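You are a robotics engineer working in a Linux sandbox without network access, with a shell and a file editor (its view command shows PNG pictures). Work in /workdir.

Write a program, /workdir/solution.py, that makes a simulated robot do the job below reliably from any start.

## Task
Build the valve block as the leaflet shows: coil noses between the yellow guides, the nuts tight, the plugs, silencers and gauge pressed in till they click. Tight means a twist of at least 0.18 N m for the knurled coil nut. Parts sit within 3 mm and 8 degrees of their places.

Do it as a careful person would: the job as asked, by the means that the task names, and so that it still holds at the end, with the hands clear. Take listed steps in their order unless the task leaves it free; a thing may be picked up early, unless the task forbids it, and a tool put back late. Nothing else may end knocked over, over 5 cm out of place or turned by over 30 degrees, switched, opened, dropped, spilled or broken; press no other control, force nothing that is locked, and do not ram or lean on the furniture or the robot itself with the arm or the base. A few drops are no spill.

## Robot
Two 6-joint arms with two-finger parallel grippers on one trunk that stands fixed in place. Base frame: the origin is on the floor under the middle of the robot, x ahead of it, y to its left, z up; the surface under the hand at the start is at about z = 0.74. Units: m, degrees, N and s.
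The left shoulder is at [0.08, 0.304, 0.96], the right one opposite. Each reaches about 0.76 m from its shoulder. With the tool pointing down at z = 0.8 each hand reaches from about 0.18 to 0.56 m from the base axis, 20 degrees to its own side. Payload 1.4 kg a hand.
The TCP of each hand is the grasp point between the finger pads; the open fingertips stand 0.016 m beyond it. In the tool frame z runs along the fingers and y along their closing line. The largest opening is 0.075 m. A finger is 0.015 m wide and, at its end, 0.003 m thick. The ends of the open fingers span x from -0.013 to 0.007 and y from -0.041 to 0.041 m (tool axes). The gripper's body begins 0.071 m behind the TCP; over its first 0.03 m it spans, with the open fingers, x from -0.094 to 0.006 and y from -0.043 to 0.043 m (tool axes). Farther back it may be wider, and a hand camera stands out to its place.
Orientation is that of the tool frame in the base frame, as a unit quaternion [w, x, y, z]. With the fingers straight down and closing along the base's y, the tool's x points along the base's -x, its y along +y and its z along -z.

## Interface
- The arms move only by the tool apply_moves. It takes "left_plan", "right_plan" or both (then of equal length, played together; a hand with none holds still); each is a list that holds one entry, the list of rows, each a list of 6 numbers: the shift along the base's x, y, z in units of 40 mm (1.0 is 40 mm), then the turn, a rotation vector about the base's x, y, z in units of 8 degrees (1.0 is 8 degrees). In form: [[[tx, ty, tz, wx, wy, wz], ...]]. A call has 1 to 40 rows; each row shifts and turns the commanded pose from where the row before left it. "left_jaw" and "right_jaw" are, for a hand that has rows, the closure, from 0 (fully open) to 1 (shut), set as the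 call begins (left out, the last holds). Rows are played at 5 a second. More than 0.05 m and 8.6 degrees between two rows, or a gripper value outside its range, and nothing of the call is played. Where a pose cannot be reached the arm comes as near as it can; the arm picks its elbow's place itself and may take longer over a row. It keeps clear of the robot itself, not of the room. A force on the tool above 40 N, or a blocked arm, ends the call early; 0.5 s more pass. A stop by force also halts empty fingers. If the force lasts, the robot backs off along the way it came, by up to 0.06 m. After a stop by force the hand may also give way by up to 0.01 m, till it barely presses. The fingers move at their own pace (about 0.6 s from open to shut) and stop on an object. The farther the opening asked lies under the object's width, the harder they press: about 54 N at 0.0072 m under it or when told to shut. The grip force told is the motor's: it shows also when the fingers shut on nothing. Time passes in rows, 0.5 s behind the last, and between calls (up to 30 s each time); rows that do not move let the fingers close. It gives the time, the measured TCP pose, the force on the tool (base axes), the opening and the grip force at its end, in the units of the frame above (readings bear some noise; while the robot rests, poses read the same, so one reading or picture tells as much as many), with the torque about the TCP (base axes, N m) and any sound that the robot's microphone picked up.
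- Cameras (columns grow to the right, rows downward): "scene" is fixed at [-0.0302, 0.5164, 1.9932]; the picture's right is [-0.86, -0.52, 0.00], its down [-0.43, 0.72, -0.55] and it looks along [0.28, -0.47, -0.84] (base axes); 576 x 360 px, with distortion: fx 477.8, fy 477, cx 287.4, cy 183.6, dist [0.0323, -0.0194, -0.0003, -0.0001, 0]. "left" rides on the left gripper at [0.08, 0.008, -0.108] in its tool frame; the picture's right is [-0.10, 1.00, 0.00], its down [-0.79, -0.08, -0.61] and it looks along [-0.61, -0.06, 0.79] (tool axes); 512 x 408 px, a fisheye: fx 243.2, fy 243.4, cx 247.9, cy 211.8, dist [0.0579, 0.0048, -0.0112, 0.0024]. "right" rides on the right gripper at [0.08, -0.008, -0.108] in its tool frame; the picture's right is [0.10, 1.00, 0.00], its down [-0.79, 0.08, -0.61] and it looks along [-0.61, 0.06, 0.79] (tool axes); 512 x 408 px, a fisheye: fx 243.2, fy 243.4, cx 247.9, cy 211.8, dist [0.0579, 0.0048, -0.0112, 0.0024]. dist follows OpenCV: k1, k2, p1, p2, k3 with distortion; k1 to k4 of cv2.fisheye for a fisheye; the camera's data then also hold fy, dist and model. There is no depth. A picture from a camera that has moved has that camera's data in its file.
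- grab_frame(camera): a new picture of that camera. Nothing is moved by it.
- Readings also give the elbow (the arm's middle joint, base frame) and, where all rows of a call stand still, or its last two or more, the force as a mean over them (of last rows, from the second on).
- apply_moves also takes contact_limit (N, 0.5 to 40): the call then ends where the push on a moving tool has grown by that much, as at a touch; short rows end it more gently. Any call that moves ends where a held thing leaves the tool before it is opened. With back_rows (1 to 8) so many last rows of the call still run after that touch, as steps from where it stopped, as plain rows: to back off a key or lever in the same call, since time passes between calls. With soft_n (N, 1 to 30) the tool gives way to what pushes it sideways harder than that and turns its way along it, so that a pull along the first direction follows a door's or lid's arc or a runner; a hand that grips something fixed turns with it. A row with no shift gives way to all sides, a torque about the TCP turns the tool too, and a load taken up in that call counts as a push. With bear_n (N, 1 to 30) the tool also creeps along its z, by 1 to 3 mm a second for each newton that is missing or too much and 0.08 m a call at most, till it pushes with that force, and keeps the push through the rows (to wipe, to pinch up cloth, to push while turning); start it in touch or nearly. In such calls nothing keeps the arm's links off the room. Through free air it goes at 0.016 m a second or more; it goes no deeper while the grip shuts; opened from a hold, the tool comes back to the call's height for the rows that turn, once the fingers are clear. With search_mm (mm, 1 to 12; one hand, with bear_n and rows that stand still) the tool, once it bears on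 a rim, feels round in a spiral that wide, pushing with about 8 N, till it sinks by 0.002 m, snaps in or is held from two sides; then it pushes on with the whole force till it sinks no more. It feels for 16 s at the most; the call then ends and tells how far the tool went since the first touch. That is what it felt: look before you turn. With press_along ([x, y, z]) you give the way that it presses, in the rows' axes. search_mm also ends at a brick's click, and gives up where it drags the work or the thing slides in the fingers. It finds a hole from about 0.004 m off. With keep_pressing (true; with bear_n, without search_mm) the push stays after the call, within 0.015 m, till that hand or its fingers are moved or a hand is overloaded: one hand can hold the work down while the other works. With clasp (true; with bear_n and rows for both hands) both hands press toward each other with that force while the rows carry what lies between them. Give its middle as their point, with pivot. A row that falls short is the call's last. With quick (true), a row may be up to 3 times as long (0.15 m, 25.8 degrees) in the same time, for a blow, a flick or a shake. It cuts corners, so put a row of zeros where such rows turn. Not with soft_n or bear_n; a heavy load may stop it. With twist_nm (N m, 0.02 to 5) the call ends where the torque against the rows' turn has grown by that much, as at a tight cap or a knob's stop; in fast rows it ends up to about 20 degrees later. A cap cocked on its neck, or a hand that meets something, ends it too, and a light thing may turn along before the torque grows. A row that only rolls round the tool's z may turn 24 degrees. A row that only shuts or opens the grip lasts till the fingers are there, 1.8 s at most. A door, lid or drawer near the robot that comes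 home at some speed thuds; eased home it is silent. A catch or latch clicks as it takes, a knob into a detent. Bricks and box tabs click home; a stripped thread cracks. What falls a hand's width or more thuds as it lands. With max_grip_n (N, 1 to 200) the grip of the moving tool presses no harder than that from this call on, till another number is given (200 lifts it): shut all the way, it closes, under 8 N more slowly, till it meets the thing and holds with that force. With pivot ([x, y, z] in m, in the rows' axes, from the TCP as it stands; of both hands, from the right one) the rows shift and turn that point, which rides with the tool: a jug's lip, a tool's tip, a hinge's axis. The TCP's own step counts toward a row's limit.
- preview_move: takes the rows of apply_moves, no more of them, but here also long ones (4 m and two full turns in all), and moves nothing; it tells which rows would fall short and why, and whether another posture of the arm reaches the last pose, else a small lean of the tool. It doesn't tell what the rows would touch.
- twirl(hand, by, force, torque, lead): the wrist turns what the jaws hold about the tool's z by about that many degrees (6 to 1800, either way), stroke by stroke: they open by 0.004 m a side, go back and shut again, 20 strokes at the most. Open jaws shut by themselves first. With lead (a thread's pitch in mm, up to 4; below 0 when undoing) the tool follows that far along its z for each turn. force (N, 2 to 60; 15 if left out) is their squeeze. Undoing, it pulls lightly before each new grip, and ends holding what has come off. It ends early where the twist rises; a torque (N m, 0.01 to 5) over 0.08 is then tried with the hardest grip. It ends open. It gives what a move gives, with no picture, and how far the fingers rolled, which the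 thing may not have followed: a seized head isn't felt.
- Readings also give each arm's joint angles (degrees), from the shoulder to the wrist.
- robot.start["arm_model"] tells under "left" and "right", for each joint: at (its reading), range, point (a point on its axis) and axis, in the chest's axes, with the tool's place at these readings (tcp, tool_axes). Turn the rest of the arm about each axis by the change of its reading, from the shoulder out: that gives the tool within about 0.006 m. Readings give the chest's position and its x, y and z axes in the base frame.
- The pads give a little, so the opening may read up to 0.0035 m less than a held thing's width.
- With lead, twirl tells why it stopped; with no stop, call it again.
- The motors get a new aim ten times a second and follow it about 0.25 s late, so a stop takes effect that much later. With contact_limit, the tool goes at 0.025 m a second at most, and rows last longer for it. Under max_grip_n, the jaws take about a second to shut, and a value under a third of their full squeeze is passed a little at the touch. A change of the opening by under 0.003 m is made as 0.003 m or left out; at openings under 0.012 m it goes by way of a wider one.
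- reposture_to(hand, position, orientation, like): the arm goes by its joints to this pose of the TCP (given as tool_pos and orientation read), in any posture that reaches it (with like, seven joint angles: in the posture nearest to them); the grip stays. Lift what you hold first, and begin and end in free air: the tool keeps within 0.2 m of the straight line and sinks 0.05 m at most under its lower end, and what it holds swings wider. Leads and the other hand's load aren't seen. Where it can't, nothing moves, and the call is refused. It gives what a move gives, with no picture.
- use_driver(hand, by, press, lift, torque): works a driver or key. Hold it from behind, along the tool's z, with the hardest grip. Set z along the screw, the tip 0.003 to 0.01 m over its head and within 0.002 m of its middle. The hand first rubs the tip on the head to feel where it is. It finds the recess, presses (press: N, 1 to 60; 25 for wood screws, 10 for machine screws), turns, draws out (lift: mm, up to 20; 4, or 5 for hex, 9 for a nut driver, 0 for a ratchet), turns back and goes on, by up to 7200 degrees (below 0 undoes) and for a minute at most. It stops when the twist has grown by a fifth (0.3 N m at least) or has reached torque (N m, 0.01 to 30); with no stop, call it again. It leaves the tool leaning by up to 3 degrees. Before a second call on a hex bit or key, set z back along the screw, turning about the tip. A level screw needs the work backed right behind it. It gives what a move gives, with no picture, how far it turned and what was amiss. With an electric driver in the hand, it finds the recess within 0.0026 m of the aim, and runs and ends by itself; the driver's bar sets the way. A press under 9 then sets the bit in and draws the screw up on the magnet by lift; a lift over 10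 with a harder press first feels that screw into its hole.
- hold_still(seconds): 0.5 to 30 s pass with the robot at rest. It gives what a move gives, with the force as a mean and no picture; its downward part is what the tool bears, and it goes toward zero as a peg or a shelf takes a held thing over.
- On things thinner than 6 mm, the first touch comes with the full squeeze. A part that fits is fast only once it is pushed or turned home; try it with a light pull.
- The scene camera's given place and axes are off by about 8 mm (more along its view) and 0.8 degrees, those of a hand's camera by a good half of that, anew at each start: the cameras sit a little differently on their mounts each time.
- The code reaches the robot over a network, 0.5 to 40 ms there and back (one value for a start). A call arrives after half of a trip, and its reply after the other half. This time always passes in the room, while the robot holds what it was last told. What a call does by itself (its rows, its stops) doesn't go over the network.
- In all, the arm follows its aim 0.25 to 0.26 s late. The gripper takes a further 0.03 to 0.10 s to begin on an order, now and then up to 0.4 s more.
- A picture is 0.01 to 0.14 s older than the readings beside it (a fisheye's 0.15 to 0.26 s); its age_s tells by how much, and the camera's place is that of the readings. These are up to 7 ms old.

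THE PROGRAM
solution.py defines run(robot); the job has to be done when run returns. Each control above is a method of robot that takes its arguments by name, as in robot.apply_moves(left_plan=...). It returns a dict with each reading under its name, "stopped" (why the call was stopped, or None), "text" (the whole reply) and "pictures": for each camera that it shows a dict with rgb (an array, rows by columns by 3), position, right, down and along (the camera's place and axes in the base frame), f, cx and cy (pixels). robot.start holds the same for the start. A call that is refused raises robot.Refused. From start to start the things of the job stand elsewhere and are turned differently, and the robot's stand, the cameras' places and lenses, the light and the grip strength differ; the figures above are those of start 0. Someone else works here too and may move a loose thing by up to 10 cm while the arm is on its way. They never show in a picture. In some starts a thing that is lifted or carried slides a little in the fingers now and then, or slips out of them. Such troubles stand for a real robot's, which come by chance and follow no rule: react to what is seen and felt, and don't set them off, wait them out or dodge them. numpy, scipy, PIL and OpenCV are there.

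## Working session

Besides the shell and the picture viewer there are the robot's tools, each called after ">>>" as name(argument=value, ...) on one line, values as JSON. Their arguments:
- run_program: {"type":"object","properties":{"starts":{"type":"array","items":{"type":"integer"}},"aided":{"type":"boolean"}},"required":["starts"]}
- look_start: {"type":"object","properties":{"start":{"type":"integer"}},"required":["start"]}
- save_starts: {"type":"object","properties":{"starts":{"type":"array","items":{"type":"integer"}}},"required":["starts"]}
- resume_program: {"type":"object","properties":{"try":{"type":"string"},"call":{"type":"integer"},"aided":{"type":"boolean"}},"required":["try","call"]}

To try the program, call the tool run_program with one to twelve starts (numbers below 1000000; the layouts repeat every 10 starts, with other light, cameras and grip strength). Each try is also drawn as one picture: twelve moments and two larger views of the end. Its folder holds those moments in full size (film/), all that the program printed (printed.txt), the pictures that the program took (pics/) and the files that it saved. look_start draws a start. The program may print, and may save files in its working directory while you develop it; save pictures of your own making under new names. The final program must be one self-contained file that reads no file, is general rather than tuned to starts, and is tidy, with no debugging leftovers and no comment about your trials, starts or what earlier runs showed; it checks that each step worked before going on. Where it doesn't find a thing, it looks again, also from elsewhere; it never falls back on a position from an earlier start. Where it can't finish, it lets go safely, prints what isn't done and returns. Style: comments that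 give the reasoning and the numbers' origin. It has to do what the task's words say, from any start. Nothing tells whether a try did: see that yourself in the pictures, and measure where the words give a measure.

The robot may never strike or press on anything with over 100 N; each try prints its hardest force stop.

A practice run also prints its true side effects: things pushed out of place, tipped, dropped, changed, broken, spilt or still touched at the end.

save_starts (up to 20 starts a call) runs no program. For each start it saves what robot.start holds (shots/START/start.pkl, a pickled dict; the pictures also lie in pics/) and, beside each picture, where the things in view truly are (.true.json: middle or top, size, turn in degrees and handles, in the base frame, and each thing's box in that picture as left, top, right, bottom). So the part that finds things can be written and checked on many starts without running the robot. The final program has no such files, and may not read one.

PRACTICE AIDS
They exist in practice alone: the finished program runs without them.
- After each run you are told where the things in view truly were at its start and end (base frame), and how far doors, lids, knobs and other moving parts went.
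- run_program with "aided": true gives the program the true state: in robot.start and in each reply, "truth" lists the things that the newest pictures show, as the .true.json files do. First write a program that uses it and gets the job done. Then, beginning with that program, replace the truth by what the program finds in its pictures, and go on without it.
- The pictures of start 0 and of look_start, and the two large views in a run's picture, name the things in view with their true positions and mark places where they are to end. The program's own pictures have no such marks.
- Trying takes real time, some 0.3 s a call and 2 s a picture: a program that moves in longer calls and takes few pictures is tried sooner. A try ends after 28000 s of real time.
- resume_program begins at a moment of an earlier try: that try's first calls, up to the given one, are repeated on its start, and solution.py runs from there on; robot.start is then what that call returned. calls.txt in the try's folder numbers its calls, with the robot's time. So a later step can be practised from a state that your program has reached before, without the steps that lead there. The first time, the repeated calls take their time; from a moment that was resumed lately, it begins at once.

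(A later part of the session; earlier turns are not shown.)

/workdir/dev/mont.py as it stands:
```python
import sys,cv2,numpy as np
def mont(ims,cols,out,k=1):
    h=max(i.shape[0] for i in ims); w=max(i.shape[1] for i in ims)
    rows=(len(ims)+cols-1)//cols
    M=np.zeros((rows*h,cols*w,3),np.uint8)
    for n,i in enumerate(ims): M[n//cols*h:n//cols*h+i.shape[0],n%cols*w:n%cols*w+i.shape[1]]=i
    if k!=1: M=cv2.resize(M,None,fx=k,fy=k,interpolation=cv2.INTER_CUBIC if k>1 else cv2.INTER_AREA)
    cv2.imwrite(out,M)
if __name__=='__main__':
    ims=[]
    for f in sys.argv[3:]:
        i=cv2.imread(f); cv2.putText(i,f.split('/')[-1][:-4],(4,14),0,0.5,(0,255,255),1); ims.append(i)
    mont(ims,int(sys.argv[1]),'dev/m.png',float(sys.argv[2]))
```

```bash
cd /workdir; cat src/70_plan.py
```

```text
# ---------------------------------------------------------------------------
# Choosing grips and ways.  With the fingers straight down an arm reaches only
# about 500 mm, so far places need a tilted hand, and where no one grip suits
# both ends a part is set down on the bench in between and taken anew.
# ---------------------------------------------------------------------------

# The grip point's height on the part and its distance beyond the TCP; then, for each side
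# from which the part can be taken: the azimuth, the width there and the y of its middle.
HOLDS = {
    "coil": (19, 6, [(0, 42.5, -6.45), (90, 24, 0), (180, 42.5, -6.45), (270, 24, 0)]),
    "nut": (11, 9, [(0, 25.6, 0)]),
    "plug": (24, 8, [(0, 15.4, 0), (90, 21, 0)]),
    "silencer": (34, 3, [(0, 15.6, 0)]),
    "gauge": (33, 6, [(0, 39.4, 0)]),
}
# A fallen part is taken at this height on it, from any side, and with the very fingertips if need be.
WAISTS = {"coil": 15, "nut": 10, "plug": 19, "silencer": 32, "gauge": 32.5}
# At this tilt an upright push passes through the soft wrist joints and does not bend them.
BEST_TILT = 13
GAP = 11.0          # by how much the fingers open wider than a part
ROBOT_FRONT = 185.0     # the trunk's plate ends here


class Grip:
    """A way to hold a part: `tool` is the hand's pose in the part's frame."""

    def __init__(self, side, tilt, height, depth):
        (azimuth, self.width, middle), self.tilt = side, tilt
        axes = hand_down(azimuth * DEG, tilt * DEG)
        self.tool = pose(np.array([0, middle, height]) - depth * axes[:, 2], axes)


GRIPS = {kind: [Grip(side, tilt, height, depth) for side in sides for tilt in range(-30, 61, 5)]
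         for kind, (height, depth, sides) in HOLDS.items()}
FALLEN_GRIPS = {kind: [Grip(side, tilt, height, depth) for side in HOLDS[kind][2] for tilt in range(-180, 180, 5)
                       for depth in (10, 14.5)] for kind, height in WAISTS.items()}


def turned_like(kind, place, model):
    """Of the poses that cannot be told from `place`, the one whose turn is nearest to the model's."""
    turn = yaw_of(inverse(place) @ model)
    return place @ upright(0, 0, 0, turn - wrap(turn, PERIOD[kind]) if PERIOD[kind] else turn)


@functools.lru_cache(None)
def hand_balls(opening, mirror):
    """Balls (x, y, z, radius) that stand for the hand in the tool frame."""
    waist, heel, tip, back = np.array([-28, 2, -12]), np.array([-74, 3, -62]), TIP * (1, 0, 1), np.array([-5.5, 2.5, 15])
    blade = np.vstack([between(TIP, KNEE, 5), between(KNEE, HIP, 4)[1:], between(tip, KNEE * (1, 0, 1), 3),
                       between(back, waist, 5), between(waist, heel, 5)[1:], [(1, 3, 15.5), (-2, 5, 0), (-8, 6, -12),
                                                                              (-14, 11, -32), (-30, 12, -50)]])
    balls = [np.c_[on_finger(blade, opening, finger), np.zeros(len(blade))] for finger in (1, -1)]
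    side = max(31, opening / 2 + 13)
    balls += [[(x, y, -75, 13) for x in (-82, -56, -30, -3) for y in (-side, 0, side)],
              [(86, -8 * mirror, -116, 24), (40, 0, -118, 12), (-44, 0, -125, 42), (-44, 0, -166, 48)]]
    return np.vstack(balls)


def room(world, arm, tools, opening, without=(), load=None):
    """The least gap between the hand at each pose and what is known; `load` adds the balls of a held part."""
    balls = hand_balls(round(opening), arm.mirror)
    if load is not None:
        balls = np.vstack([balls, load])
    points = balls[:, :3] @ np.swapaxes(tools[:, :3, :3], 1, 2) + tools[:, None, :3, 3]
    right, left = world.bench_sides()
    gaps = np.minimum.reduce([points[..., 2] - BENCH_TOP, points[..., 1] - right - 25, left + 60 - points[..., 1],
                              np.maximum(points[..., 0] - ROBOT_FRONT, points[..., 2] - 900)])
    for body in world.scene(*without):
        local = carry(inverse(body.pose), points)
        outside = np.maximum(body.shape.corners[0] - local, local - body.shape.corners[-1]).max(-1)
        near = outside < balls[:, 3] + 25
        # The leaflet's place is known less well than the others'.
        gaps[near] = np.minimum(gaps[near], body.shape.clearance(local[near]) - 8 * (body is world.leaflet))
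    return (gaps - balls[:, 3]).min(1)


def slack(arm, tools):
    """How far the joints stay from their limits at these poses.

    A nearly straight elbow has little reach left in it, so there 2.5 mm count as a degree.
    """
    q = arm.calibration.joints(tools)
    reach = (UPPER_ARM + FOREARM) * (np.cos((JOINT_LOW[2] - KINK) / 2) - np.cos(np.maximum(q[..., 2] - KINK, 0) / 2))
    return np.minimum(np.minimum(q - JOINT_LOW, JOINT_HIGH - q).min(-1), reach / 2.5 * DEG)


def awkwardness(world, arm, tools, width, without, height):
    """A cost for coming straight down to each pose from this height; infinite where the hand cannot."""
    column = tools[:, None] + np.multiply.outer(np.linspace(0, height, 3), pose(UP) - np.eye(4))
    margin, cost = slack(arm, column).min(1), np.full(len(tools), np.inf)
    able = margin > 2 * DEG
    if able.any():
        gap = room(world, arm, column[able].reshape(-1, 4, 4), width + GAP, without).reshape(able.sum(), -1).min(1)
        gap = np.minimum(gap, room(world, arm, tools[able], width, without))
        cost[able] = np.where(gap > 1, 6 / np.clip(gap, 1, 12) + 6 * DEG / np.minimum(margin[able], 20 * DEG), np.inf)
    return cost


def grip_costs(world, arm, part, place, grips, height=28):
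    """The awkwardness of each grip (columns) for each way round (rows) that the part may be at a place."""
    tools = alike(part.name, place)[:, None] @ np.array([grip.tool for grip in grips])
    widths, slant = np.array([grip.width for grip in grips]), np.abs(tools[..., 2, 1])
    costs = np.full(slant.shape, np.inf)
    for width in set(widths):
        # Only a hand that comes from above, its closing line near level, is worth working out.
        worth = (widths == width) & (tools[..., 2, 2] < -0.45) & (slant < 0.45)
        if worth.any():
            costs[worth] = awkwardness(world, arm, tools[worth], width, [part], height) + 6 * slant[worth]
    return costs


def seat_costs(world, arms, part, seat, grips):
    """For each arm (rows) and grip (columns), the awkwardness of pressing the part into its seat."""
    pressing = np.array([((grip.tilt - BEST_TILT) / 22) ** 2 for grip in grips])
    return pressing + [grip_costs(world, arm, part, seat, grips, ENTRY[part.name][0] + 10).min(0) for arm in arms]


def free_spots(world, arms, count=4):
    """Places on the bare bench, well away from all things and its edges, that both arms reach best."""
    roomy = cv2.erode(world.bare.astype(np.uint8), np.ones((9, 9)), borderValue=0) > 0
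    spots = MAP[roomy & (MAP[..., 0] >= ROBOT_FRONT + 95)]
    gap = np.min([body.shape.clearance(carry(inverse(body.pose), spots)) for body in world.scene()], axis=0)
    cost = np.max([norm(spots[:, :2] - arm.shoulder[:2]) for arm in arms], axis=0) - 2 * np.minimum(gap, 90)
    return [place for _, place in distinct(zip(-cost[gap > 45], map(pose, spots[gap > 45])), 110, 1, count)]


def plan_leg(world, arms, parts, seat):
    """The next carry that brings one of these like parts toward the seat, or None.

    Gives the arm, the part, its pose as it is to be gripped, the grip, and where it goes.  A
    grip turns a part by up to 90 degrees, so one that is upside down needs two stops on the bench.
    """
    fallen = [part for part in parts if not stands(part.pose)]
    parts, kind = fallen or parts, parts[0].name
    grips = GRIPS[kind] + FALLEN_GRIPS[kind] * bool(fallen)
    taking = np.array([[grip_costs(world, arm, part, part.pose, grips) for arm in arms] for part in parts])
    putting = onward = seat_costs(world, arms, parts[0], seat, grips)
    stops = []
    if (taking + putting[:, None]).min() > 6:
        turns = attitudes(kind, RESTS[kind][:1], 15) + attitudes(kind, RESTS[kind][1:] * bool(fallen), 30)
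        stops = [at_level(SHAPES[kind], spot @ turn, BENCH_TOP) for spot in free_spots(world, arms) for turn in turns]
    if stops:
        there = np.array([[grip_costs(world, arm, parts[0], stop, grips).min(0) for arm in arms] for stop in stops])
        # Each stop takes time and is one more chance for a slip; on a thin stem a part may topple.
        extra = np.array([5 if stands(stop) and kind in ("silencer", "gauge") else 2.5 for stop in stops])
        for _ in range(3):
            via = there + ((there + onward).min((1, 2)) + extra)[:, None, None]
            onward = np.minimum(putting, via.min(0))
    total = taking + onward[:, None]
    if np.isinf(total.min()):
        return None
    p, a, way_round, g = np.unravel_index(total.argmin(), total.shape)
    goal = seat if onward[a, g] == putting[a, g] else stops[via[:, a, g].argmin()]
    return arms[a], parts[p], alike(kind, parts[p].pose)[way_round], grips[g], goal


def load_balls(arm):
    if not arm.held:
        return None
    shape = arm.held.shape
    middles = np.vstack([shape.middle - shape.half * UP, shape.middle + shape.half * UP])
    ring = np.array([(1, 1, 0), (1, -1, 0), (-1, 1, 0), (-1, -1, 0)]) * 0.85
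    points = (middles[:, None] + ring * np.tile(shape.half, (2, 1))[:, None]).reshape(-1, 3)
    return np.c_[carry(arm.grip, points), np.zeros(len(points))]


def joint_line(a, b):
    """From a to b in steps that move the tool by about 25 mm."""
    return between(a, b, int(np.abs((b - a) / (3, 3, 4, 5, 6, 8)).max() / DEG) + 2)[1:]


def way(world, arm, goal, opening):
    """Joint angles that lead to the goal: up, across and down, no higher than needed."""
    def raised(tool, rise):
        return within_limits(arm.calibration.joints(shifted(tool, UP * rise)))

    def gaps(path):
        return room(world, arm, arm.calibration.tool(path), opening, [arm.held], load_balls(arm))

    start, best = arm.tool, (-np.inf, None)
    for up, down in sorted(itertools.product((0, 25, 50, 90, 140, 200), repeat=2), key=sum):
        first = [raised(start, rise) for rise in np.linspace(0, up, int(up / 20) + 2)[1:]] if up else [arm.q]
        last = [raised(goal, rise) for rise in np.linspace(down, 0, int(down / 20) + 2)] if down else [raised(goal, 0)]
        middle = joint_line(first[-1], last[0])
        # Moving fast, the arm trails and sags by up to 15 mm; on a short way it keeps closer.
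        spare = gaps(middle).min() - min(18, 0.3 * norm(goal[:3, 3] - start[:3, 3]))
        if spare > best[0]:
            best = (spare, np.vstack([first, middle, last[1:] + last[-1:] * 2]))
        if spare > 0:
            break
    if best[0] < -12:
        raise Unreachable("no free way")
    return best[1]


def viewpoint(world, arm, point, distance, side=0.0):
    """A hand pose that shows the point above the fingers, as steeply as the arm can, from about that side."""
    toward = np.arctan2(*(point - arm.shoulder)[1::-1])
    choices = np.array(list(itertools.product(np.arange(-75, 76, 15), np.arange(-5, 60, 5), (1, 1.2, 1.5, 2, 2.6))))
    axes = np.array([hand_down(toward + turn * DEG, tilt * DEG) for turn, tilt, _ in choices])
    # This direction of the tool frame lies midway between the fingertips and the picture's top.
    sight = np.array([-0.3, 0, 0.954]) * distance * choices[:, 2:] + arm.calibration.mount[:3, 3]
    tools = np.array([pose(point - r @ s, r) for r, s in zip(axes, sight)])
    cost = np.abs(choices[:, 0] - side) / 20 + np.abs(choices[:, 1] - 5) / 15 + 5 * (choices[:, 2] - 1)
    able = slack(arm, tools) > 3 * DEG
    able[able] = room(world, arm, tools[able], FULL_OPENING, [arm.held], load_balls(arm)) > 22
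    if not able.any():
        raise Unreachable("no place to look from")
    return tools[able][cost[able].argmin()]
```

```bash
cd /workdir; cat src/80_job.py
```

```text
# ---------------------------------------------------------------------------
# The job.
# ---------------------------------------------------------------------------

NUT_WIDTH = GRIPS["nut"][0].width
ORIGIN = np.zeros(3)


class Job:
    def __init__(self, robot):
        self.world = World()
        self.arms = [Arm(robot, side) for side in ("left", "right")]
        self.working = None

    # ----- getting about

    def park(self, arm):
        """Fold the arm to its own side, clear of a wall at the bench's end."""
        right, left = self.world.bench_sides()
        out = np.clip((-right if arm.mirror > 0 else left) - 170, 300, 520) - abs(arm.shoulder[1])
        azimuth = -arm.mirror * np.arcsin(out / 270)
        place = arm.shoulder + (270 * np.cos(azimuth), 270 * np.sin(azimuth), 30)
        arm.play(way(self.world, arm, pose(place, hand_down(azimuth, 15 * DEG)), arm.opening))

    def go(self, arm, goal, opening=None):
        for other in self.arms:
            if other is not arm and self.working is not arm and self.working in (None, other):
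                self.park(other)
        self.working = arm
        arm.play(way(self.world, arm, goal, max(opening or 0, arm.opening)), opening)

    def nearest_arm(self, point):
        return min(self.arms, key=lambda arm: norm(point - arm.shoulder) - 60 * (arm is self.working))

    def look_at(self, point, distance, side=0.0):
        arm = self.nearest_arm(point)
        self.go(arm, viewpoint(self.world, arm, point, distance, side), FULL_OPENING)
        return self.world.look(arm)

    # ----- finding things

    def survey(self):
        """Look over the bench from high up; nothing is known yet, so the hands stay 250 mm above it."""
        world = self.world

        def move(arm, x, y, tilt):
            goal = joints_for(arm.shoulder, pose((x, -arm.mirror * y, 1005), hand_down(arm.mirror * (300 - y) / 1200, tilt * DEG)))
            arm.play([*joint_line(arm.q, goal), goal], FULL_OPENING)

        shots = {arm: [] for arm in self.arms}
        for arm in self.arms:
            move(arm, 400, 300, 10)
            shots[arm].append((arm.picture(), arm.q))
        views = []
        for stop in ((420, 70, 15), (340, 130, 5), (500, 160, 28), (380, -20, 25)):
            for arm in self.arms:
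                if arm.calibration.sightings and len(world.holders) == len(STOCK):
                    continue
                move(arm, *stop)
                shots[arm].append((arm.picture(), arm.q))
                move(arm, 400, 300, 10)
                if arm.gain is None:
                    arm.meet_camera([picture for picture, _ in shots[arm]])
                for picture, q in shots[arm][::-1]:
                    view = arm.view(picture, q, FULL_OPENING)
                    if world.anchor(arm, view, q) or arm.calibration.sightings:
                        world.map_bench(view)
                        views.append(view)
                shots[arm] = []
            if views:
                world.find_leaflet(views)
            for view in views:
                world.find_holders(view)
        if not all(arm.calibration.sightings for arm in self.arms) or len(world.holders) < len(STOCK):
            raise Trouble("the manifold and its two holders are not all to be seen")

    def inspect(self, holder):
        """Look at a holder from up to three sides, till it and its parts are known."""
        world = self.world
        for side in (0, 45, -45):
            view, _ = self.look_at(holder.position + UP * 20, 230, side)
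            if holder.name not in STOCK:
                world.find_holder(view, holder, holder.pose, np.arange(0, 180, 7.5) * DEG, 60)
                world.find_stock(view, holder)
                world.name_holder(holder)
                # With its parts and nests known, the holder tells the camera's height far better.
                world.track(self.working, view)
            world.find_stock(view, holder)
            if holder.state != "doubtful" and holder.name in STOCK and not world.unseen(holder):
                return
        if holder.name not in STOCK:
            raise Trouble("a holder shows no parts")
        for kind in world.unseen(holder):
            world.parts.append(Body(kind, SHAPES[kind], holder.pose, "lost"))

    def take_stock(self):
        for holder in self.world.holders:
            self.inspect(holder)

    def hunt(self, part):
        """Look for a lost part round where it was, from three sides, and then all over the bench."""
        world, last = self.world, part.position * (1, 1, 0) + BENCH_TOP * UP
        right, left = world.bench_sides()
        spots = [np.array([x, y, BENCH_TOP]) for x in (300, 470, 640) for y in np.arange(max(right, -700) + 100, min(left, 700), 180)]
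        looks = [(last, side) for side in (0, 60, -60)] + [(spot, 0) for spot in sorted(spots, key=lambda spot: norm(spot - last))]
        for point, side in looks:
            with contextlib.suppress(Unreachable):
                view, _ = self.look_at(point + UP * 20, 240, side)
                if world.find_part(view, part, point, 110, fallen=True):
                    views = [self.look_at(part.middle, 190, side)[0] for side in (50, -50, 0)]
                    if world.make_out(views, part):
                        part.state = "loose"
                        return
        raise Trouble(f"a {part.name} is nowhere to be seen")

    # ----- taking and carrying

    def take(self, arm, part, grip, place):
        """Pick the part up; False if it is not where the grip was planned for."""
        world, planned = self.world, place @ grip.tool
        part.pose = place
        # The first picture has to look down on the part, and from a tilted hand it has to reach it.
        sight, ahead = part.middle - carry(planned, arm.calibration.mount[:3, 3]), planned[:3, 2] * (1, 1, 0)
        rise = max(70, 110 + sight[2])
        back = max(0, 110 * np.tan(min(np.arcsin(norm(ahead)) + 8 * DEG, 58 * DEG)) - norm(sight[:2])) * (sight @ ahead > 60)
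        self.go(arm, shifted(planned, UP * rise - back * unit(ahead)), grip.width + GAP)
        view, seen = world.look(arm)
        if any(holder.state == "doubtful" and part in world.riders(holder) for holder in world.holders):
            return False
        if part not in seen:
            part.state = "lost"
            return False
        part.pose = turned_like(part.name, part.pose, place)
        tool = part.pose @ grip.tool
        if norm(difference(tool, planned)[:3]) > 12 or np.isinf(awkwardness(world, arm, tool[None], grip.width, [part], 28)):
            return False
        views = [view]
        for rise in (28, 0):
            arm.glide(shifted(part.pose @ grip.tool, UP * rise), step=7)
            if world.look_closer(arm, views, dict.fromkeys([part, *seen]))[part] < 0.25:
                raise Trouble(f"the {part.name} is no longer there")
        arm.settle(part.pose @ grip.tool, ORIGIN, 1.5, 1.4)
        arm.set_opening(0)
        if not -4 < arm.opening - grip.width < 1.5:
            raise Trouble(f"the fingers missed the {part.name}")
        # Closing, the pads centre the part and set it square to them.
        off = as_six(inverse(arm.tool) @ part.pose @ grip.tool) * (1, 0, 1, 0, 1, 0)
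        arm.held, part.state = part, "held"
        arm.grip = arm.first_grip = nudge(off) @ inverse(grip.tool)
        start = arm.tool
        arm.glide(shifted(start, UP * 26), step=5)
        # Fingers that pinch the nest too lift the holder, whose edge weighs 4.5 N and holds the arm back.
        if arm.tool[2, 3] - start[2, 3] < 11 or arm.force[2] < -3.8:
            arm.glide(start, step=4)
            self.let_go(arm, "loose")
            raise Trouble(f"the {part.name} is caught")
        return True

    def let_go(self, arm, state):
        arm.set_opening(arm.opening + GAP + 1)
        arm.held.state, arm.held = state, None
        arm.glide(shifted(arm.tool, UP * 35), step=8)

    def carry_to(self, arm, place, rise, turn=0):
        """Bring the held part over the place, turned whichever way round suits the arm; gives that pose.

        A round part is set so that the arm can go on turning it clockwise by `turn` degrees.
        """
        part = arm.held
        places = alike(part.name, place)
        cost = awkwardness(self.world, arm, places @ inverse(arm.grip), arm.opening + 1, [part], rise)
        cost = cost + sum(np.isinf(np.roll(cost, k + 1)) for k in range(turn // 10))
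        place = places[np.where(np.isfinite(cost), cost, 100 - slack(arm, places @ inverse(arm.grip))).argmin()]
        self.go(arm, shifted(place, UP * rise) @ inverse(arm.grip))
        self.world.look(arm)
        return place

    def set_down(self, arm, place):
        place = self.carry_to(arm, place, 20)
        arm.press(place @ inverse(arm.grip), 3, step=4)
        part = arm.held
        self.let_go(arm, "loose")
        self.world.put_to_rest(part)

    def fetch(self, kind, seat):
        """Get a part of this kind into a hand that can bring it to the seat; gives that arm."""
        world = self.world
        for _ in range(10):
            for holder in world.holders:
                if holder.state == "doubtful" and kind in STOCK[holder.name]:
                    self.inspect(holder)
            for part in world.parts:
                if (part.name, part.state) == (kind, "lost"):
                    self.hunt(part)
            plan = plan_leg(world, self.arms, world.loose(kind), seat)
            if plan is None:
                # The parts may not lie as they are thought to, so they are looked for anew.
                for part in world.loose(kind):
                    part.state = "lost"
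                raise Trouble(f"no grip brings a {kind} to its place")
            arm, part, place, grip, goal = plan
            if self.take(arm, part, grip, place):
                if goal is seat:
                    return arm
                self.set_down(arm, goal)
        raise Trouble(f"no {kind} could be fetched")

    # ----- fitting

    def insert(self, arm, seat):
        """Set the held part on its stem or in its port, and push it home; gives the seat as the part is turned."""
        part, world = arm.held, self.world
        rim, inside, push = ENTRY[part.name]
        seat = self.carry_to(arm, seat, rim + 14, 90 * (part.name == "nut"))
        ahead = unit(np.cross(arm.tool[:3, 1], UP))

        def above(rise, forth=0.0, turn=0.0):
            return shifted(seat @ upright(0, 0, 0, turn), UP * rise + forth * ahead) @ inverse(arm.grip)

        def height():
            return part.position[2] - seat[2, 3]

        arm.heard = ""
        # The pads centre the part, so a miss is likeliest along them.
        for attempt, forth in enumerate((0, 0, 2, -2, 4, -4)):
            arm.glide(above(rim + 4, forth), step=3)
            world.look(arm)
            arm.settle(above(rim + 3, forth), arm.grip[:3, 3], 0.6, 1.5)
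            arm.press(above(rim - 3, forth), push)
            if attempt and height() > inside:
                arm.feel_in(max(push, 8), 4)
                arm.press(shifted(arm.tool, -UP), push)
            if self.start_nut(arm) if part.name == "nut" else (height() <= inside or "snap" in arm.heard):
                break
        else:
            raise Trouble(f"the {part.name} does not go in")
        if part.name == "coil":
            # A nose that lands on a guide stays 8.7 mm too high, and is turned off it.
            for turn in (0, 4, -4, 8, -8):
                arm.press(above(0, turn=turn * DEG), 8, step=4)
                if height() < 4.5:
                    break
            else:
                raise Trouble("the coil does not go down")
        elif part.name != "nut":
            for force in (14, 20, 26, 32):
                if "snap" not in arm.heard:
                    arm.press(above(0), force, step=4)
            if "snap" not in arm.heard:
                raise Trouble(f"the {part.name} does not click")
        return seat

    def start_nut(self, arm):
        """Turn the held nut as far as the arm goes; True if its thread then holds it."""
        nut = arm.held
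        tools = np.array([turned(arm.tool, -UP * a * DEG, nut.position) for a in range(0, 130, 8)])
        count = np.r_[np.isfinite(awkwardness(self.world, arm, tools[1:], arm.opening + 1, [nut], 8)), False].argmin()
        path = arm.calibration.joints(tools[:count + 1])
        arm.play([*(arm.bearing(q, 3) for q in path), path[-1], path[-1]])
        return arm.holds_fast()

    def strokes(self, nut, seat):
        """The arm, and its hand's poses, for the longest clockwise stroke round a nut.

        Held 3 mm higher than for carrying, the pads stay off the coil and meet the nut all the way down.
        """
        best = (-np.inf, None, None)
        for arm, grip in itertools.product(self.arms, GRIPS["nut"]):
            tools = np.array([upright(*seat[:3, 3] + 3 * UP, -a * DEG) for a in range(0, 360, 8)]) @ grip.tool
            able = np.isfinite(awkwardness(self.world, arm, tools, grip.width, [nut], 8))
            for first in np.flatnonzero(able & ~np.roll(able, 1)):
                count = np.roll(able, -first).argmin()
                merit = count * np.cos(grip.tilt * DEG) * (1.3 if arm is self.working else 1)
                best = max(best, (merit, arm, np.roll(tools, -first, 0)[:count]), key=lambda entry: entry[0])
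        if best[1] is None or len(best[2]) < 3:
            raise Trouble("no hand can turn the nut")
        return best[1:]

    def turn_nut(self, arm, seat, tool, angles, squeeze, torque):
        """One stroke from this pose and back; gives the angle at which the torque was reached, or None."""
        for rise in (0, 3):
            arm.settle(shifted(tool, UP * rise), ORIGIN, 2, 1.5)
            arm.set_opening(0, squeeze)
            # Fingers that close on the coil's top edge stay wider, and would take it for a tight nut.
            if -3 < arm.opening - NUT_WIDTH < 0.7:
                break
            arm.set_opening(NUT_WIDTH + GAP)
            self.world.look(arm)
        else:
            raise Trouble("the fingers missed the nut")
        arm.play([arm.q] * 2)
        start = arm.tool
        path = arm.calibration.joints(np.array([turned(start, -UP * a * DEG, seat[:3, 3]) for a in angles]))
        free = arm.play([*path, path[-1]], twist_nm=torque)
        angle = -yaw_of(arm.tool @ inverse(start)) / DEG
        angle = wrap(angle - 150, 360) + 150
        arm.set_opening(NUT_WIDTH + GAP)
        back = [turned(tool, -UP * a * DEG, seat[:3, 3]) for a in (*np.arange(angle, 0, -8), 0, 0, 0)]
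        arm.play(arm.calibration.joints(np.array(back)))
        return None if free else angle

    def tighten(self, nut, seat):
        """Run the nut down its six turns with a light grip, then pull it up slowly with the hardest."""
        arm, tools = self.strokes(nut, seat)
        sweep = 8 * (len(tools) - 1)
        self.go(arm, shifted(tools[0], UP * 30), NUT_WIDTH + GAP)
        self.world.look(arm)
        arm.glide(tools[0], step=6)
        for stroke in range(8 * 360 // sweep + 3):
            if self.turn_nut(arm, seat, tools[0], np.arange(8, sweep + 1, 8), 25, 0.15) is not None:
                # Twice the 0.18 N m asked for, as the reading is rough; the pads slip from about 0.45 N m on.
                for torque in (0.38, 0.38, 0.38, 0.3):
                    angle = self.turn_nut(arm, seat, tools[0], np.arange(1.5, min(sweep, 30), 1.5), FULL_SQUEEZE, torque)
                    if angle is not None and angle < 4:
                        arm.glide(shifted(arm.tool, UP * 35), step=8)
                        return
            if stroke % 3 == 2:
                self.world.look(arm)
        raise Trouble("the nut does not get tight")

    def measure(self, part, seat):
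        """See how high a part that was let go sits over its seat."""
        for side in (None, 50, -50):
            view, _ = self.world.look(self.working) if side is None else self.look_at(part.middle, 200, side)
            best = (MATCHED, None)
            for rise in (0, 4, 8):
                part.pose = shifted(seat, UP * rise)
                share, _, _ = fit(view, self.world.scene(), {part: spread((0.2, 0.2, 3), (0.3, 0.3, 3))}, reaches=(5, 3, 2, 1.5))
                best = max(best, (share[part], part.pose), key=lambda entry: entry[0])
            if best[1] is not None:
                part.pose = best[1]
                return part.position[2] - seat[2, 3]
        part.state = "lost"
        raise Trouble(f"the {part.name} is not on its seat")

    def fit_part(self, kind, seat):
        part = next((part for part in self.world.parts if (part.name, part.state) == (kind, "placed")), None)
        if part:
            seat = turned_like(kind, seat, part.pose)
        else:
            arm = self.fetch(kind, seat)
            part, seat = arm.held, self.insert(arm, seat)
            self.let_go(arm, "placed")
        height = self.measure(part, seat)
        if kind == "nut":
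            self.tighten(part, seat)
            height = self.measure(part, seat)
        if height > 3:
            raise Trouble(f"the {kind} stands {height:.0f} mm too high")
        part.state = "home"

    def recover(self):
        """Get the working hand empty and clear."""
        arm, world = self.working, self.world
        seats = [world.manifold.pose @ seat for seat in SEATS[arm.held.name]] if arm.held else []
        if any(norm(seat[:3, 3] - arm.held.position) < 10 for seat in seats) and arm.holds_fast():
            self.let_go(arm, "placed")
        elif arm.held:
            arm.glide(shifted(arm.tool, UP * 45), step=6)
            self.set_down(arm, min(free_spots(world, [arm]), key=lambda spot: norm(spot[:3, 3] - arm.tool[:3, 3])))
        else:
            arm.set_opening(min(arm.opening + GAP, FULL_OPENING))
            arm.glide(shifted(arm.tool, UP * 30), step=8)

    def persist(self, step, *arguments, tries=6):
        """Do a step, clearing up and beginning it anew after trouble."""
        for attempt in range(tries):
            try:
                if self.working and (attempt or self.working.held):
                    self.recover()
                return step(*arguments)
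            except Trouble as trouble:
                self.note(trouble)
        raise Trouble("a step failed again and again")

    def build(self):
        for kind, seats in SEATS.items():
            seats = [self.world.manifold.pose @ seat for seat in seats]
            # The seat that is hardest to reach comes first, while its neighbours are still empty.
            model = Body(kind, SHAPES[kind], np.eye(4))
            for seat in sorted(seats, key=lambda seat: -seat_costs(self.world, self.arms, model, seat, GRIPS[kind]).min()):
                self.persist(self.fit_part, kind, seat)

    def withdraw(self):
        if self.working:
            self.park(self.working)

    def note(self, trouble):
        print("Trouble:", trouble)


def run(robot):
    job = Job(robot)
    for steps in ((job.survey, job.take_stock, job.build), (job.withdraw,)):
        try:
            for step in steps:
                job.persist(step, tries=1 if step == job.build else 3)
        except Trouble as trouble:
            print("Giving up:", trouble)
    for kind, seats in SEATS.items():
        count = len(seats) - sum((part.name, part.state) == (kind, "home") for part in job.world.parts)
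        if count:
            print(f"Not done: {count} of {len(seats)} {kind}s.")
```

```bash
cd /workdir; for f in dev/log.py dev/x8.py dev/xc.py dev/t48.py dev/drops.py dev/t47.py dev/ev.sh dev/tr.sh dev/lg.sh; do echo "=== $f"; cat $f; done
```

```text
=== dev/log.py
import pickle,time,traceback
np.set_printoptions(precision=1,suppress=True,linewidth=250)
WALL={}; T0=time.time(); LOGF=open('log.txt','w'); SNAPS=[]; CTX=dict(n=0,t=0,truth=None,seat=None,M=None,job=None)
NM={'fittings holder':'fittings holder','solenoid holder':'solenoid holder','indicator plug':'plug','silencer':'silencer','pressure gauge':'gauge','solenoid coil':'coil','knurled coil nut':'nut','valve manifold':'manifold'}
HT=dict(plug=14,silencer=23,gauge=21,coil=15,nut=8)
def L(*a): print(f"[{CTX['n']} {CTX['t']:.0f}]",*a,file=LOGF,flush=True)
class Spy:
    def __init__(s,r): s._r=r; s.start=r.start; s.Refused=r.Refused; s.note(r.start)
    def note(s,r):
        for t in r.get('truth') or []:
            if t['name']=='valve manifold': CTX['M']=upright(*(np.array(t['centre'][:2])*1e3),740,t['yaw']*DEG)
    def __getattr__(s,k):
        f=getattr(s._r,k)
        def g(**kw):
            CTX['n']+=1; t0=time.time(); r=f(**kw); WALL[k]=WALL.get(k,np.zeros(2))+(1,time.time()-t0); CTX['t']=r.get('t',CTX['t']); CTX['last']=r
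            if k=='grab_frame': CTX['truth']=r.get('truth')
            odd=[l for l in r['text'].split('\n') if not l.startswith(('t:','left_','right_','chest','left joints','right joints'))]
            if odd and k!='grab_frame': L('   TEXT',k,' | '.join(odd)[:300])
            return r
        return g
def short(x): return getattr(x,'side',None) or getattr(x,'name',None) or (x if isinstance(x,(str,int,float)) else x[:3,3].round() if getattr(x,'shape',0)==(4,4) else f'w{x.width} tilt{x.tilt:.0f}' if isinstance(x,Grip) else str(x) if isinstance(x,Exception) else '')
def wrap_method(cls,name,after=None):
    f=getattr(cls,name)
    def g(s,*a,**k):
        if not after: L(name,*map(short,a))
        r=f(s,*a,**k)
        if after: after(s,r,*a)
        return r
    setattr(cls,name,g)
D6=np.array([1,1,1,1/DEG,1/DEG,1/DEG])
def rel(arm):
    if arm.held and CTX['seat'] is not None and norm(arm.held.position-CTX['seat'][:3,3])<70:
        x=inverse(CTX['seat'])@arm.held.pose; return f"foot {x[:3,3]} lean {x[:2,2]/DEG} yaw {wrap(yaw_of(x),PERIOD[arm.held.name] or 1e-9)/DEG:.1f}"
    return f'tool {arm.tool[:3,3]}'
def true_of(w,part):
    T=[t for t in CTX['truth'] or [] if NM.get(t['name'])==part.name]
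    if not T or CTX['M'] is None: return ''
    C=CTX['M']@inverse(w.manifold.pose); off=np.array((0,-6.3*(part.name=='coil'),HT[part.name])); c=carry(C@part.pose,off)
    t=min(T,key=lambda t:norm(np.array(t['centre'])*1e3-c)); tc=np.array(t['centre'])*1e3
    s=f" ERR {(c-tc)@CTX['M'][:3,:3]} tilt {t['tilt']}"
    if CTX['seat'] is not None and norm(tc-carry(C@CTX['seat'],off))<70: s+=f" TRUE {carry(inverse(C@CTX['seat']),tc)-off} yaw {wrap(t['yaw']-yaw_of(CTX['M'])/DEG,360):.0f}"
    return s
def after_play(s,r,path,*a): CTX.setdefault('zs',[]).append(s.tool[2,3]); L('  play',s.side[0],len(path),rel(s),'F',s.force,'w',round(s.opening,1))
FITS=[]; _fit=fit
def fit(view,scene,free,*a,**k):
    r=_fit(view,scene,free,*a,**k); FITS.append({b:(r[0][b],r[1][b]) for b in free}); return r
def after_look(w,r,arm,*a):
    v,seen=r if not a else (a[0][0],a[1])
    SNAPS.append(dict(tag=CTX.get('tag'),n=CTX['n'],grip=arm.grip if arm.held else None,side=arm.side,rgb=cv2.imencode('.png',np.clip(v.rgb,0,255).astype(np.uint8))[1],lens=(v.focal,v.centre,v.dist),cam=v.pose,free=np.packbits(v.free),q=arm.q,opening=arm.opening,bodies=[(b.name,b.pose,b.state) for b in w.scene()],truth=CTX['truth'],mount=arm.calibration.mount,tool=arm.tool,M=CTX['M'],seat=CTX['seat']))
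    first=next((f for f in FITS if w.manifold in f),{}); part=arm.held or CTX.get('part')
    sh=max([f[part][0] for f in FITS if part in f]+[-1]); FITS.clear()
    L('  look',' '.join(f'{b.name[:2]}{s:.2f}/{c}' for b,(s,c) in first.items() if c),'seen',len(seen),f'sh{sh:.2f}',rel(arm),true_of(w,part) if part else '','grip' if arm.held else '',as_six(arm.grip)[:3] if arm.held else '')
wrap_method(Arm,'play',after_play); wrap_method(World,'look',after_look); wrap_method(World,'look_closer',after_look)
for n in('press','feel_in'): wrap_method(Arm,n)
for n,f in list(vars(Job).items()):
    if callable(f) and n not in('__init__','nearest_arm','go','seat_costs','measure','note','turn_nut','persist'): wrap_method(Job,n)
wrap_method(Job,'measure',lambda s,r,part,seat:(L('MEASURE',part.name,f'{r:.1f} sh {max(f[part][0] for f in FITS if part in f):.2f}',true_of(s.world,part)),FITS.clear()))
wrap_method(Job,'turn_nut',lambda s,r,arm,seat,tool,angles,sq,tq:L('TURN',angles[-1],sq,tq,r if r is None else round(r,1)))
_hf=Arm.holds_fast
def holds_fast(s):
    z=s.tool[2,3]; CTX['zs']=[]; r=_hf(s); L('PULL',r,f"{CTX['zs'][0]-z:.1f}",rel(s)); return r
Arm.holds_fast=holds_fast
def _pre(name,fn):
    f=getattr(Job,name)
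    def g(s,*a): fn(s,*a); return f(s,*a)
    setattr(Job,name,g)
_pre('fit_part',lambda s,k,seat:CTX.update(seat=seat)); _pre('take',lambda s,a,p,*r:CTX.update(part=p))
Job.note=lambda s,t:L('TROUBLE',t)
def dump(job=None):
    L('WALL',round(time.time()-T0),WALL,'cpu',time.process_time())
    pickle.dump(SNAPS,open('snaps.pkl','wb'))
=== dev/x8.py
_run=run; _init=Job.__init__
def _keep(s,r): CTX['job']=s; _init(s,r)
Job.__init__=_keep
def run(robot):
    try: _run(Spy(robot))
    except Exception: L(traceback.format_exc()); print(traceback.format_exc()[-300:])
    n=sum(p.state=='home' for p in CTX['job'].world.parts); L('DONE',n); print('home',n); dump()
=== dev/xc.py
# drop + moved-thing experiment
RNG=None; DONE=set()
for k in SEATS: SEATS[k]=SEATS[k][:2]
Job.tighten=lambda s,nut,seat:CTX.update(skip=True)
_ms=Job.measure
def measure(s,part,seat):
    if CTX.pop('skip',False): return 0
    return _ms(s,part,seat)
Job.measure=measure
_go=Job.go
def go(s,arm,goal,opening=None):
    global RNG
    if RNG is None: RNG=np.random.default_rng(int(abs(s.world.manifold.position[0])*1e3))
    if arm.held and arm.held.name not in DONE:
        DONE.add(arm.held.name); path=way(s.world,arm,goal,arm.opening); cut=int(RNG.uniform(0,.9)**2*len(path))
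        arm.play([*path[:cut+1],path[cut]]); part=arm.held; L('DROP',part.name,part.middle); CTX['part']=part
        part.state,arm.held='lost',None; arm.set_opening(arm.opening+25); arm.play([arm.q]*4); arm.set_opening(0)
        raise Trouble('dropped on purpose')
    _go(s,arm,goal,opening)
Job.go=go
_fe=Job.fetch
def fetch(s,kind,seat):
    w=s.world
    if any(p.name==kind and p.state=='home' for p in w.parts) and (kind,1) not in DONE:
        DONE.add((kind,1)); a=RNG.uniform(0,6.3); d=np.array([np.cos(a),np.sin(a),0])*RNG.uniform(30,95)
        if kind in('coil','plug'):
            h=[h for h in w.holders if kind in STOCK[h.name]][0]; t=RNG.uniform(-25,25); w.move_holder(h,shifted(h.pose@upright(0,0,0,t*DEG),d)); L('PERTURB holder',d,t)
        else:
            for p in w.loose(kind): p.pose=shifted(p.pose,d)
            L('PERTURB',kind,d)
    return _fe(s,kind,seat)
Job.fetch=fetch
def after_hunt(s,r,part): L('HUNTED',part.name,part.middle,'up',part.pose[2,:3],true_of(s.world,part))
wrap_method(Job,'hunt',after_hunt)
def after_mo(s,r,views,part): L('MAKEOUT',r,part.middle,'up',part.pose[2,:3],true_of(s,part))
wrap_method(World,'make_out',after_mo)
def after_fp(s,r,view,part,*a): L('  findpart',part.name,r,part.middle if r else '',true_of(s,part) if r else '')
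wrap_method(World,'find_part',after_fp)
=== dev/t48.py
from drops import *
rng=np.random.default_rng(int(sys.argv[1])); ims=[]; n=ok=0
for d in sorted(glob.glob('/workdir/runs/017_*'))[int(sys.argv[1])::2]:
    S=pickle.load(open(d+'/snaps.pkl','rb'))
    for s in [s for s in S if s['tag'] and s['tag'][2]=='first'][::2]:
        W=world_of(s); v=view_of(s); h=min(W.holders,key=lambda h:norm(h.position-s['tag'][3])); p0=h.pose
        if v.sees(v.project(carry(p0,h.shape.corners))).mean()<.7: continue
        a=rng.uniform(0,6.3); sh=np.array([np.cos(a),np.sin(a),0])*rng.uniform(30,95); W.move_holder(h,shifted(h.pose@upright(0,0,0,rng.uniform(-25,25)*DEG),sh))
        r=W.find_holder(v,h,h.pose,np.arange(-88,89,8)*DEG,130); e=difference(h.pose,p0)*D6; good=r and norm(e)<4; n+=1; ok+=good
        if not good:
            M=search(v,W.scene(h,*W.parts),h.shape,[p0@upright(0,0,0,a*DEG) for a in np.arange(-88,89,8)],130,4); out=[]
            for sc,pl in distinct(M,20,.3,5):
                h.pose=pl; shr,c,_=fit(v,W.scene(h)+[h],{h:spread((15,15,3),(1,1,5))},reaches=(4,3,2,1.5)); out.append(f'{sc:.0f} off{norm(difference(pl,p0)[:3]):.0f}/{difference(pl,p0)[5]/DEG:.0f} {shr[h]:.2f}')
            print(d[-2:],s['n'],h.name[:3],r,e.round(),*out,sep=' | ')
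print(ok,n)
=== dev/drops.py
from lib import *
def view_of(s):
    v=View.__new__(View); v.focal,v.centre,v.dist=s['lens']; v.pose=s['cam']; v.rgb=cv2.imdecode(s['rgb'],1).astype(np.float32); v.image=v.rgb@OPPONENT.T.astype(np.float32)
    v.free=np.unpackbits(s['free'])[:408*512].reshape(408,512)>0; v.q=s['q']; return v
def world_of(s):
    W=World(); U=[Body(n,SHAPES[n],p,st) for n,p,st in s['bodies']]
    W.manifold=U[0]; W.leaflet=next((b for b in U if b.name=='leaflet'),None); W.holders=[b for b in U if 'holder' in b.name]; W.parts=[b for b in U if b.name in HOLDS]; return W
def drops(pattern='017_*'):
    out=[]
    for d in sorted(glob.glob(f'/workdir/runs/{pattern}')):
        S=pickle.load(open(d+'/snaps.pkl','rb'))
        for key in dict.fromkeys(s['tag'][:2] for s in S if s['tag']):
            G=[s for s in S if s['tag'] and s['tag'][:2]==key]; first=[s for s in G if s['tag'][2]=='first']; close=[s for s in G if s['tag'][2]=='close']
            if len(close)<3: continue
            s=close[-1]; C=s['bodies'][0][1]@inverse(s['M']); c=s['tag'][3]
            t=min((t for x in G for t in x['truth'] if NM.get(t['name'])==key[0]),key=lambda t:norm(carry(C,np.array(t['centre'])*1e3)-c))
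            out.append(dict(name=d[-2:]+key[0][:2]+str(key[1]),kind=key[0],first=first,close=close,centre=c,tilt=t['tilt'],yaw=t['yaw']))
    return out
def crop(v,c,bodies=(),scene=None,h=40,k=2):
    u,w=np.clip(v.project(c).round().astype(int),h,(511-h,407-h)); return draw(v,bodies,scene,k,(u-h,w-h,u+h,w+h))
if __name__=='__main__':
    D=drops(); pickle.dump(D,open('/tmp/drops.pkl','wb')); ims=[]
    for d in D:
        im=crop(view_of(d['close'][2]),d['centre'],h=40,k=2).copy(); cv2.putText(im,f"{d['name']} {d['tilt']} {d['centre'][2]:.0f}",(2,12),0,.42,(255,255,255),1); ims.append(im)
    print(len(D)); mont(ims,11,'m.png')
=== dev/t47.py
from drops import *
D=pickle.load(open('/tmp/drops.pkl','rb'))
for d in D[int(sys.argv[1])::2]:
    k=d['kind']; t0=time.time(); txt=''
    for s in d['first']:
        W=world_of(s); v=view_of(s); last=s['tag'][3]; part=Body(k,SHAPES[k],np.eye(4),'lost')
        G=W.guesses(v,part,last,110,True); mid=lambda p:carry(p,UP*part.shape.height/2)
        G=distinct([(sc,pose(mid(p))) for sc,p in G],25,1,5); miss=[norm((p[:3,3]-d['centre'])) for sc,p in G]
        txt+=' | '+' '.join(('*%.0f(%.0f)'%(sc,m) if m<22 else '%.0f'%sc) for (sc,p),m in zip(G,miss))
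    print(d['name'],d['tilt'],'far %.0f'%norm((last-d['centre'])[:2]),txt,flush=True)
=== dev/ev.sh
#!/bin/bash
grep -E "DROP|HUNTED|MAKEOUT|TROUBLE|PERTURB|findpart.*True|\] take |Traceback|Error|set_down|inspect" /workdir/runs/$1/log.txt | awk '/DROP/{f=1} f' | sed -E 's/ +/ /g; s/\[ /[/g; s/ \]/]/g; s/; the commanded.*//; s/\. / /g; s/\.\]/]/g' | cut -c1-${2:-130} | awk '{k=$0; sub(/^[^]]*\]/,"",k); if(k!=p)print; p=k}'
=== dev/tr.sh
#!/bin/bash
for d in /workdir/runs/$1_start*; do echo "== ${d##*/} $(grep -c '] take ' $d/log.txt) takes, $(grep -c feel_in $d/log.txt) feels, $(grep -c '] hunt' $d/log.txt) hunts, $(grep -c thud $d/log.txt) thuds $(grep -o 'WALL [0-9]*' $d/log.txt)"; grep -E "TROUBLE|Traceback" $d/log.txt | sed -E 's/TROUBLE //; s/; the commanded.*//' | cut -c1-110 | awk '{k=$0; sub(/^[^]]*\]/,"",k); if(k==p){n++}else{if(n)print "   x"n+1; print; n=0}; p=k} END{if(n)print "   x"n+1}'; done
=== dev/lg.sh
#!/bin/bash
# lg.sh run from to [width]
awk -v a=$2 -v b=$3 '{n=substr($1,2)+0; if ($1 ~ /^\[/ && n>=a && n<=b) print}' /workdir/runs/$1/log.txt | sed -E 's/ +/ /g; s/\[ /[/g; s/ \]/]/g' | cut -c1-${4:-170}
```

```bash
cd /workdir; cat dev/t43.py dev/t44.py dev/lib.py dev/ed.py dev/sv.py; ls; ls runs 2>/dev/null | tail -30; df -h /workdir /tmp
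```

```text
from lib import *
class FA(Arm):
    def __init__(s,side,sh,d): s.side=side; s.shoulder=sh; s.mirror=1 if side=='right' else -1; s.calibration=Calibration(sh,d['mount']); s.calibration.__dict__.update(d); s.held=None; s.gain=None; s.opening=75
def load(n):
    bare,B,A=pickle.load(open(f'/tmp/w{n}.pkl','rb')); W=World(); W.bare=bare
    U=[Body(n,SHAPES[n],p,st) for n,p,st in B]
    W.manifold=U[0]; W.leaflet=next((b for b in U if b.name=='leaflet'),None); W.holders=[b for b in U if 'holder' in b.name]; W.parts=[b for b in U if b.name in HOLDS]
    J=Job.__new__(Job); J.world=W; J.arms=[FA(*a) for a in A]; J.working=None
    return J
def legs(J,kind,seat):
    W=J.world; txt=kind[:2]+':'
    for k in range(5):
        plan=plan_leg(W,J.arms,W.loose(kind),seat)
        if plan is None: return txt+'NONE',None
        a,part,place,g,goal=plan; txt+=f'{a.side[0]}{g.tilt:.0f}'+('w' if g.width>40 else '')+('' if goal is seat else f'>({goal[0,3]:.0f},{goal[1,3]:.0f},{lean_of(goal)/DEG:.0f})'); part.pose=goal
        if goal is seat: break
    return txt,part
if __name__=='__main__':
  for s in sys.argv[1:]:
    J=load(s); W=J.world; t0=time.time(); out=[]; worst=0
    for kind,seats in SEATS.items():
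        seats=[W.manifold.pose@x for x in seats]; model=Body(kind,SHAPES[kind],np.eye(4))
        for seat in sorted(seats,key=lambda seat:-seat_costs(W,J.arms,model,seat,GRIPS[kind]).min()):
            t1=time.time(); txt,part=legs(J,kind,seat); worst=max(worst,time.time()-t1)
            if kind=='nut':
                try: a,t=J.strokes(part,seat); txt+=f'[{a.side[0]}{len(t)}@{np.arccos(-t[0][2,2])/DEG:.0f}]'
                except Trouble: txt+='[NONE]'
            part.state='home'; out.append(txt)
    print(s,' '.join(out),round(time.time()-t0),round(worst))
from t43 import *
import lib
rng=np.random.default_rng(int(sys.argv[1]))
for s in sys.argv[1:]:
  for kind in SEATS:
    for ri,rest in list(enumerate(RESTS[kind][1:]+LEANS.get(kind,[])))*3:
        J=load(s); W=J.world; part=W.loose(kind)[0]; seat=W.manifold.pose@SEATS[kind][rng.integers(len(SEATS[kind]))]
        h=W.holder_under(part.middle)
        while 1:
            p=h.position+rng.uniform(0,1)*(W.manifold.position-h.position)+np.r_[rng.normal(size=2)*40,0]
            part.pose=at_level(part.shape,upright(*p,rng.uniform(0,6.3))@rest@pose(-UP*part.shape.height/2),W.floor_at(p))
            pts=carry(part.pose,np.vstack([part.shape.corners*.9+.1*UP*part.shape.height/2,[UP*part.shape.height/2]]))
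            if min(b.shape.clearance(carry(inverse(b.pose),pts[pts[:,2]>W.floor_at(p)+1])).min() for b in W.scene(part))>0: break
        grips=GRIPS[kind]+FALLEN_GRIPS[kind]
        tk=np.array([grip_costs(W,a,part,part.pose,grips) for a in J.arms]).min((0,1)); ok=[g for g,c in zip(grips,tk) if np.isfinite(c)]
        near=min(b.shape.clearance(carry(inverse(b.pose),part.middle[None]+UP*10))[0] for b in W.scene(part))
        print(s,kind,ri,part.middle.round(),f'near {near:.0f} reach {min(norm((part.middle-a.shoulder)[:2]) for a in J.arms):.0f}',len(ok),sorted({g.tilt for g in ok})[::3],flush=True)
import sys,glob,pickle,time,os
sys.path.insert(0,'/workdir/dev')
for f in sorted(glob.glob('/workdir/src/*.py')): exec(compile(open(f).read(),f,'exec'))
from mont import mont
np.set_printoptions(precision=2,suppress=True,linewidth=200)
def draw(view,bodies,scene=None,k=2,crop=None):
    im=cv2.resize(np.clip(view.rgb,0,255).astype(np.uint8)[:,:,::-1],None,fx=k,fy=k,interpolation=cv2.INTER_CUBIC).copy()
    for b in bodies:
        l,a,st,_=visible_edges(view,b,scene or bodies)
        for p,s in zip(view.project(carry(b.pose,l)),st):
            q=(p+.5)*k-.5; cv2.circle(im,(int(q[0]*16),int(q[1]*16)),12,(0,0,255) if norm(s)>0 else (0,255,0),-1,cv2.LINE_AA,4)
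    if crop: im=im[crop[1]*k:crop[3]*k,crop[0]*k:crop[2]*k]
    return im
def snaps(run): return [e for e in pickle.load(open(f'/workdir/runs/{run}/out.pkl','rb')) if e['kind']=='snap']
def read(r,side):
    q=r[side+'_orientation']; return pose(1000*np.array(r[side+'_tool_pos']),Rotation.from_quat([*q[1:],q[0]]).as_matrix())
SH=dict(left=np.array([60,300,960.]),right=np.array([60,-300,960.]))
D6=np.array([1,1,1,1/DEG,1/DEG,1/DEG])
NM={'fittings holder':'fittings holder','solenoid holder':'solenoid holder','indicator plug':'plug','silencer':'silencer','pressure gauge':'gauge','solenoid coil':'coil','knurled coil nut':'nut','valve manifold':'manifold'}
def truth_bodies(things):
    out=[];seen=set()
    for t in things:
        k=(t['name'],tuple(t['centre']))
        if k in seen or t['name'] not in NM: continue
        seen.add(k); n=NM[t['name']]; p=upright(t['centre'][0]*1e3,t['centre'][1]*1e3,740 if 'holder' in n or n=='manifold' else 750,t['yaw']*DEG)
        if n=='coil': p=p@pose((0,6,0))
        out.append(Body(n,SHAPES[n],p))
    return out
def sub(p,*pairs):
    if isinstance(pairs[0],str): pairs=list(zip(pairs[::2],pairs[1::2]))
    p='/workdir/'+p; s=open(p).read()
    for a,b in pairs:
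        assert s.count(a)==1,(p,a,s.count(a)); s=s.replace(a,b)
    open(p,'w').write(s)
from lib import *
import sys
def load(run): return pickle.load(open(f'/workdir/runs/{run}/snaps.pkl','rb'))
def toview(e):
    v=View.__new__(View); v.focal,v.centre,v.dist=e['lens']; v.pose=e['cam']; v.rgb=cv2.imdecode(e['rgb'],1).astype(np.float32); v.image=v.rgb@OPPONENT.T.astype(np.float32)
    v.free=np.unpackbits(e['free']).reshape(v.rgb.shape[:2])>0; return v
def tobodies(e):
    out=[]
    for n,p,s in e['bodies']: b=Body(n,SHAPES[n],p); b.state=s; out.append(b)
    return out
def toworld(e):
    W=World(); B=tobodies(e); W.manifold=B[0]; W.leaflet=([b for b in B if b.name=='leaflet']+[None])[0]; W.holders=[b for b in B if 'holder' in b.name]; W.parts=[b for b in B if b.name in HOLDS]; return W
if __name__=='__main__':
    # sv.py run cols scale [crop=x0,y0,x1,y1] [raw] calls...
    S=load(sys.argv[1]); cols=int(sys.argv[2]); k=int(sys.argv[3]); crop=None; ims=[]; raw=False
    for a in sys.argv[4:]:
        if a.startswith('crop='): crop=list(map(int,a[5:].split(','))); continue
        if a=='raw': raw=not raw; continue
        e=min(S,key=lambda e:abs(e['n']-int(a))); B=tobodies(e)
        im=draw(toview(e),[] if raw else B,B,k=k,crop=crop).copy(); cv2.putText(im,str(e['n']),(4,16),0,0.6,(0,255,255),2); ims.append(im)
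    mont(ims,cols,'/workdir/dev/m.png')
dev
log.txt
pics
runs
shots
solution.py
src
start0
013_start11
013_start12
013_start13
013_start14
013_start15
013_start16
013_start17
013_start18
013_start19
014_start11
014_start14
014_start17
015_start11
015_start13
015_start17
015_start18
016_start20
016_start21
016_start22
016_start23
016_start24
016_start25
016_start26
016_start27
017_start20
017_start21
017_start23
017_start24
017_start26
017_start29
Filesystem      Size  Used Avail Use% Mounted on
/dev/vda        252G  4.3G   77G   6% /
/dev/vda        252G  4.3G   77G   6% /
```

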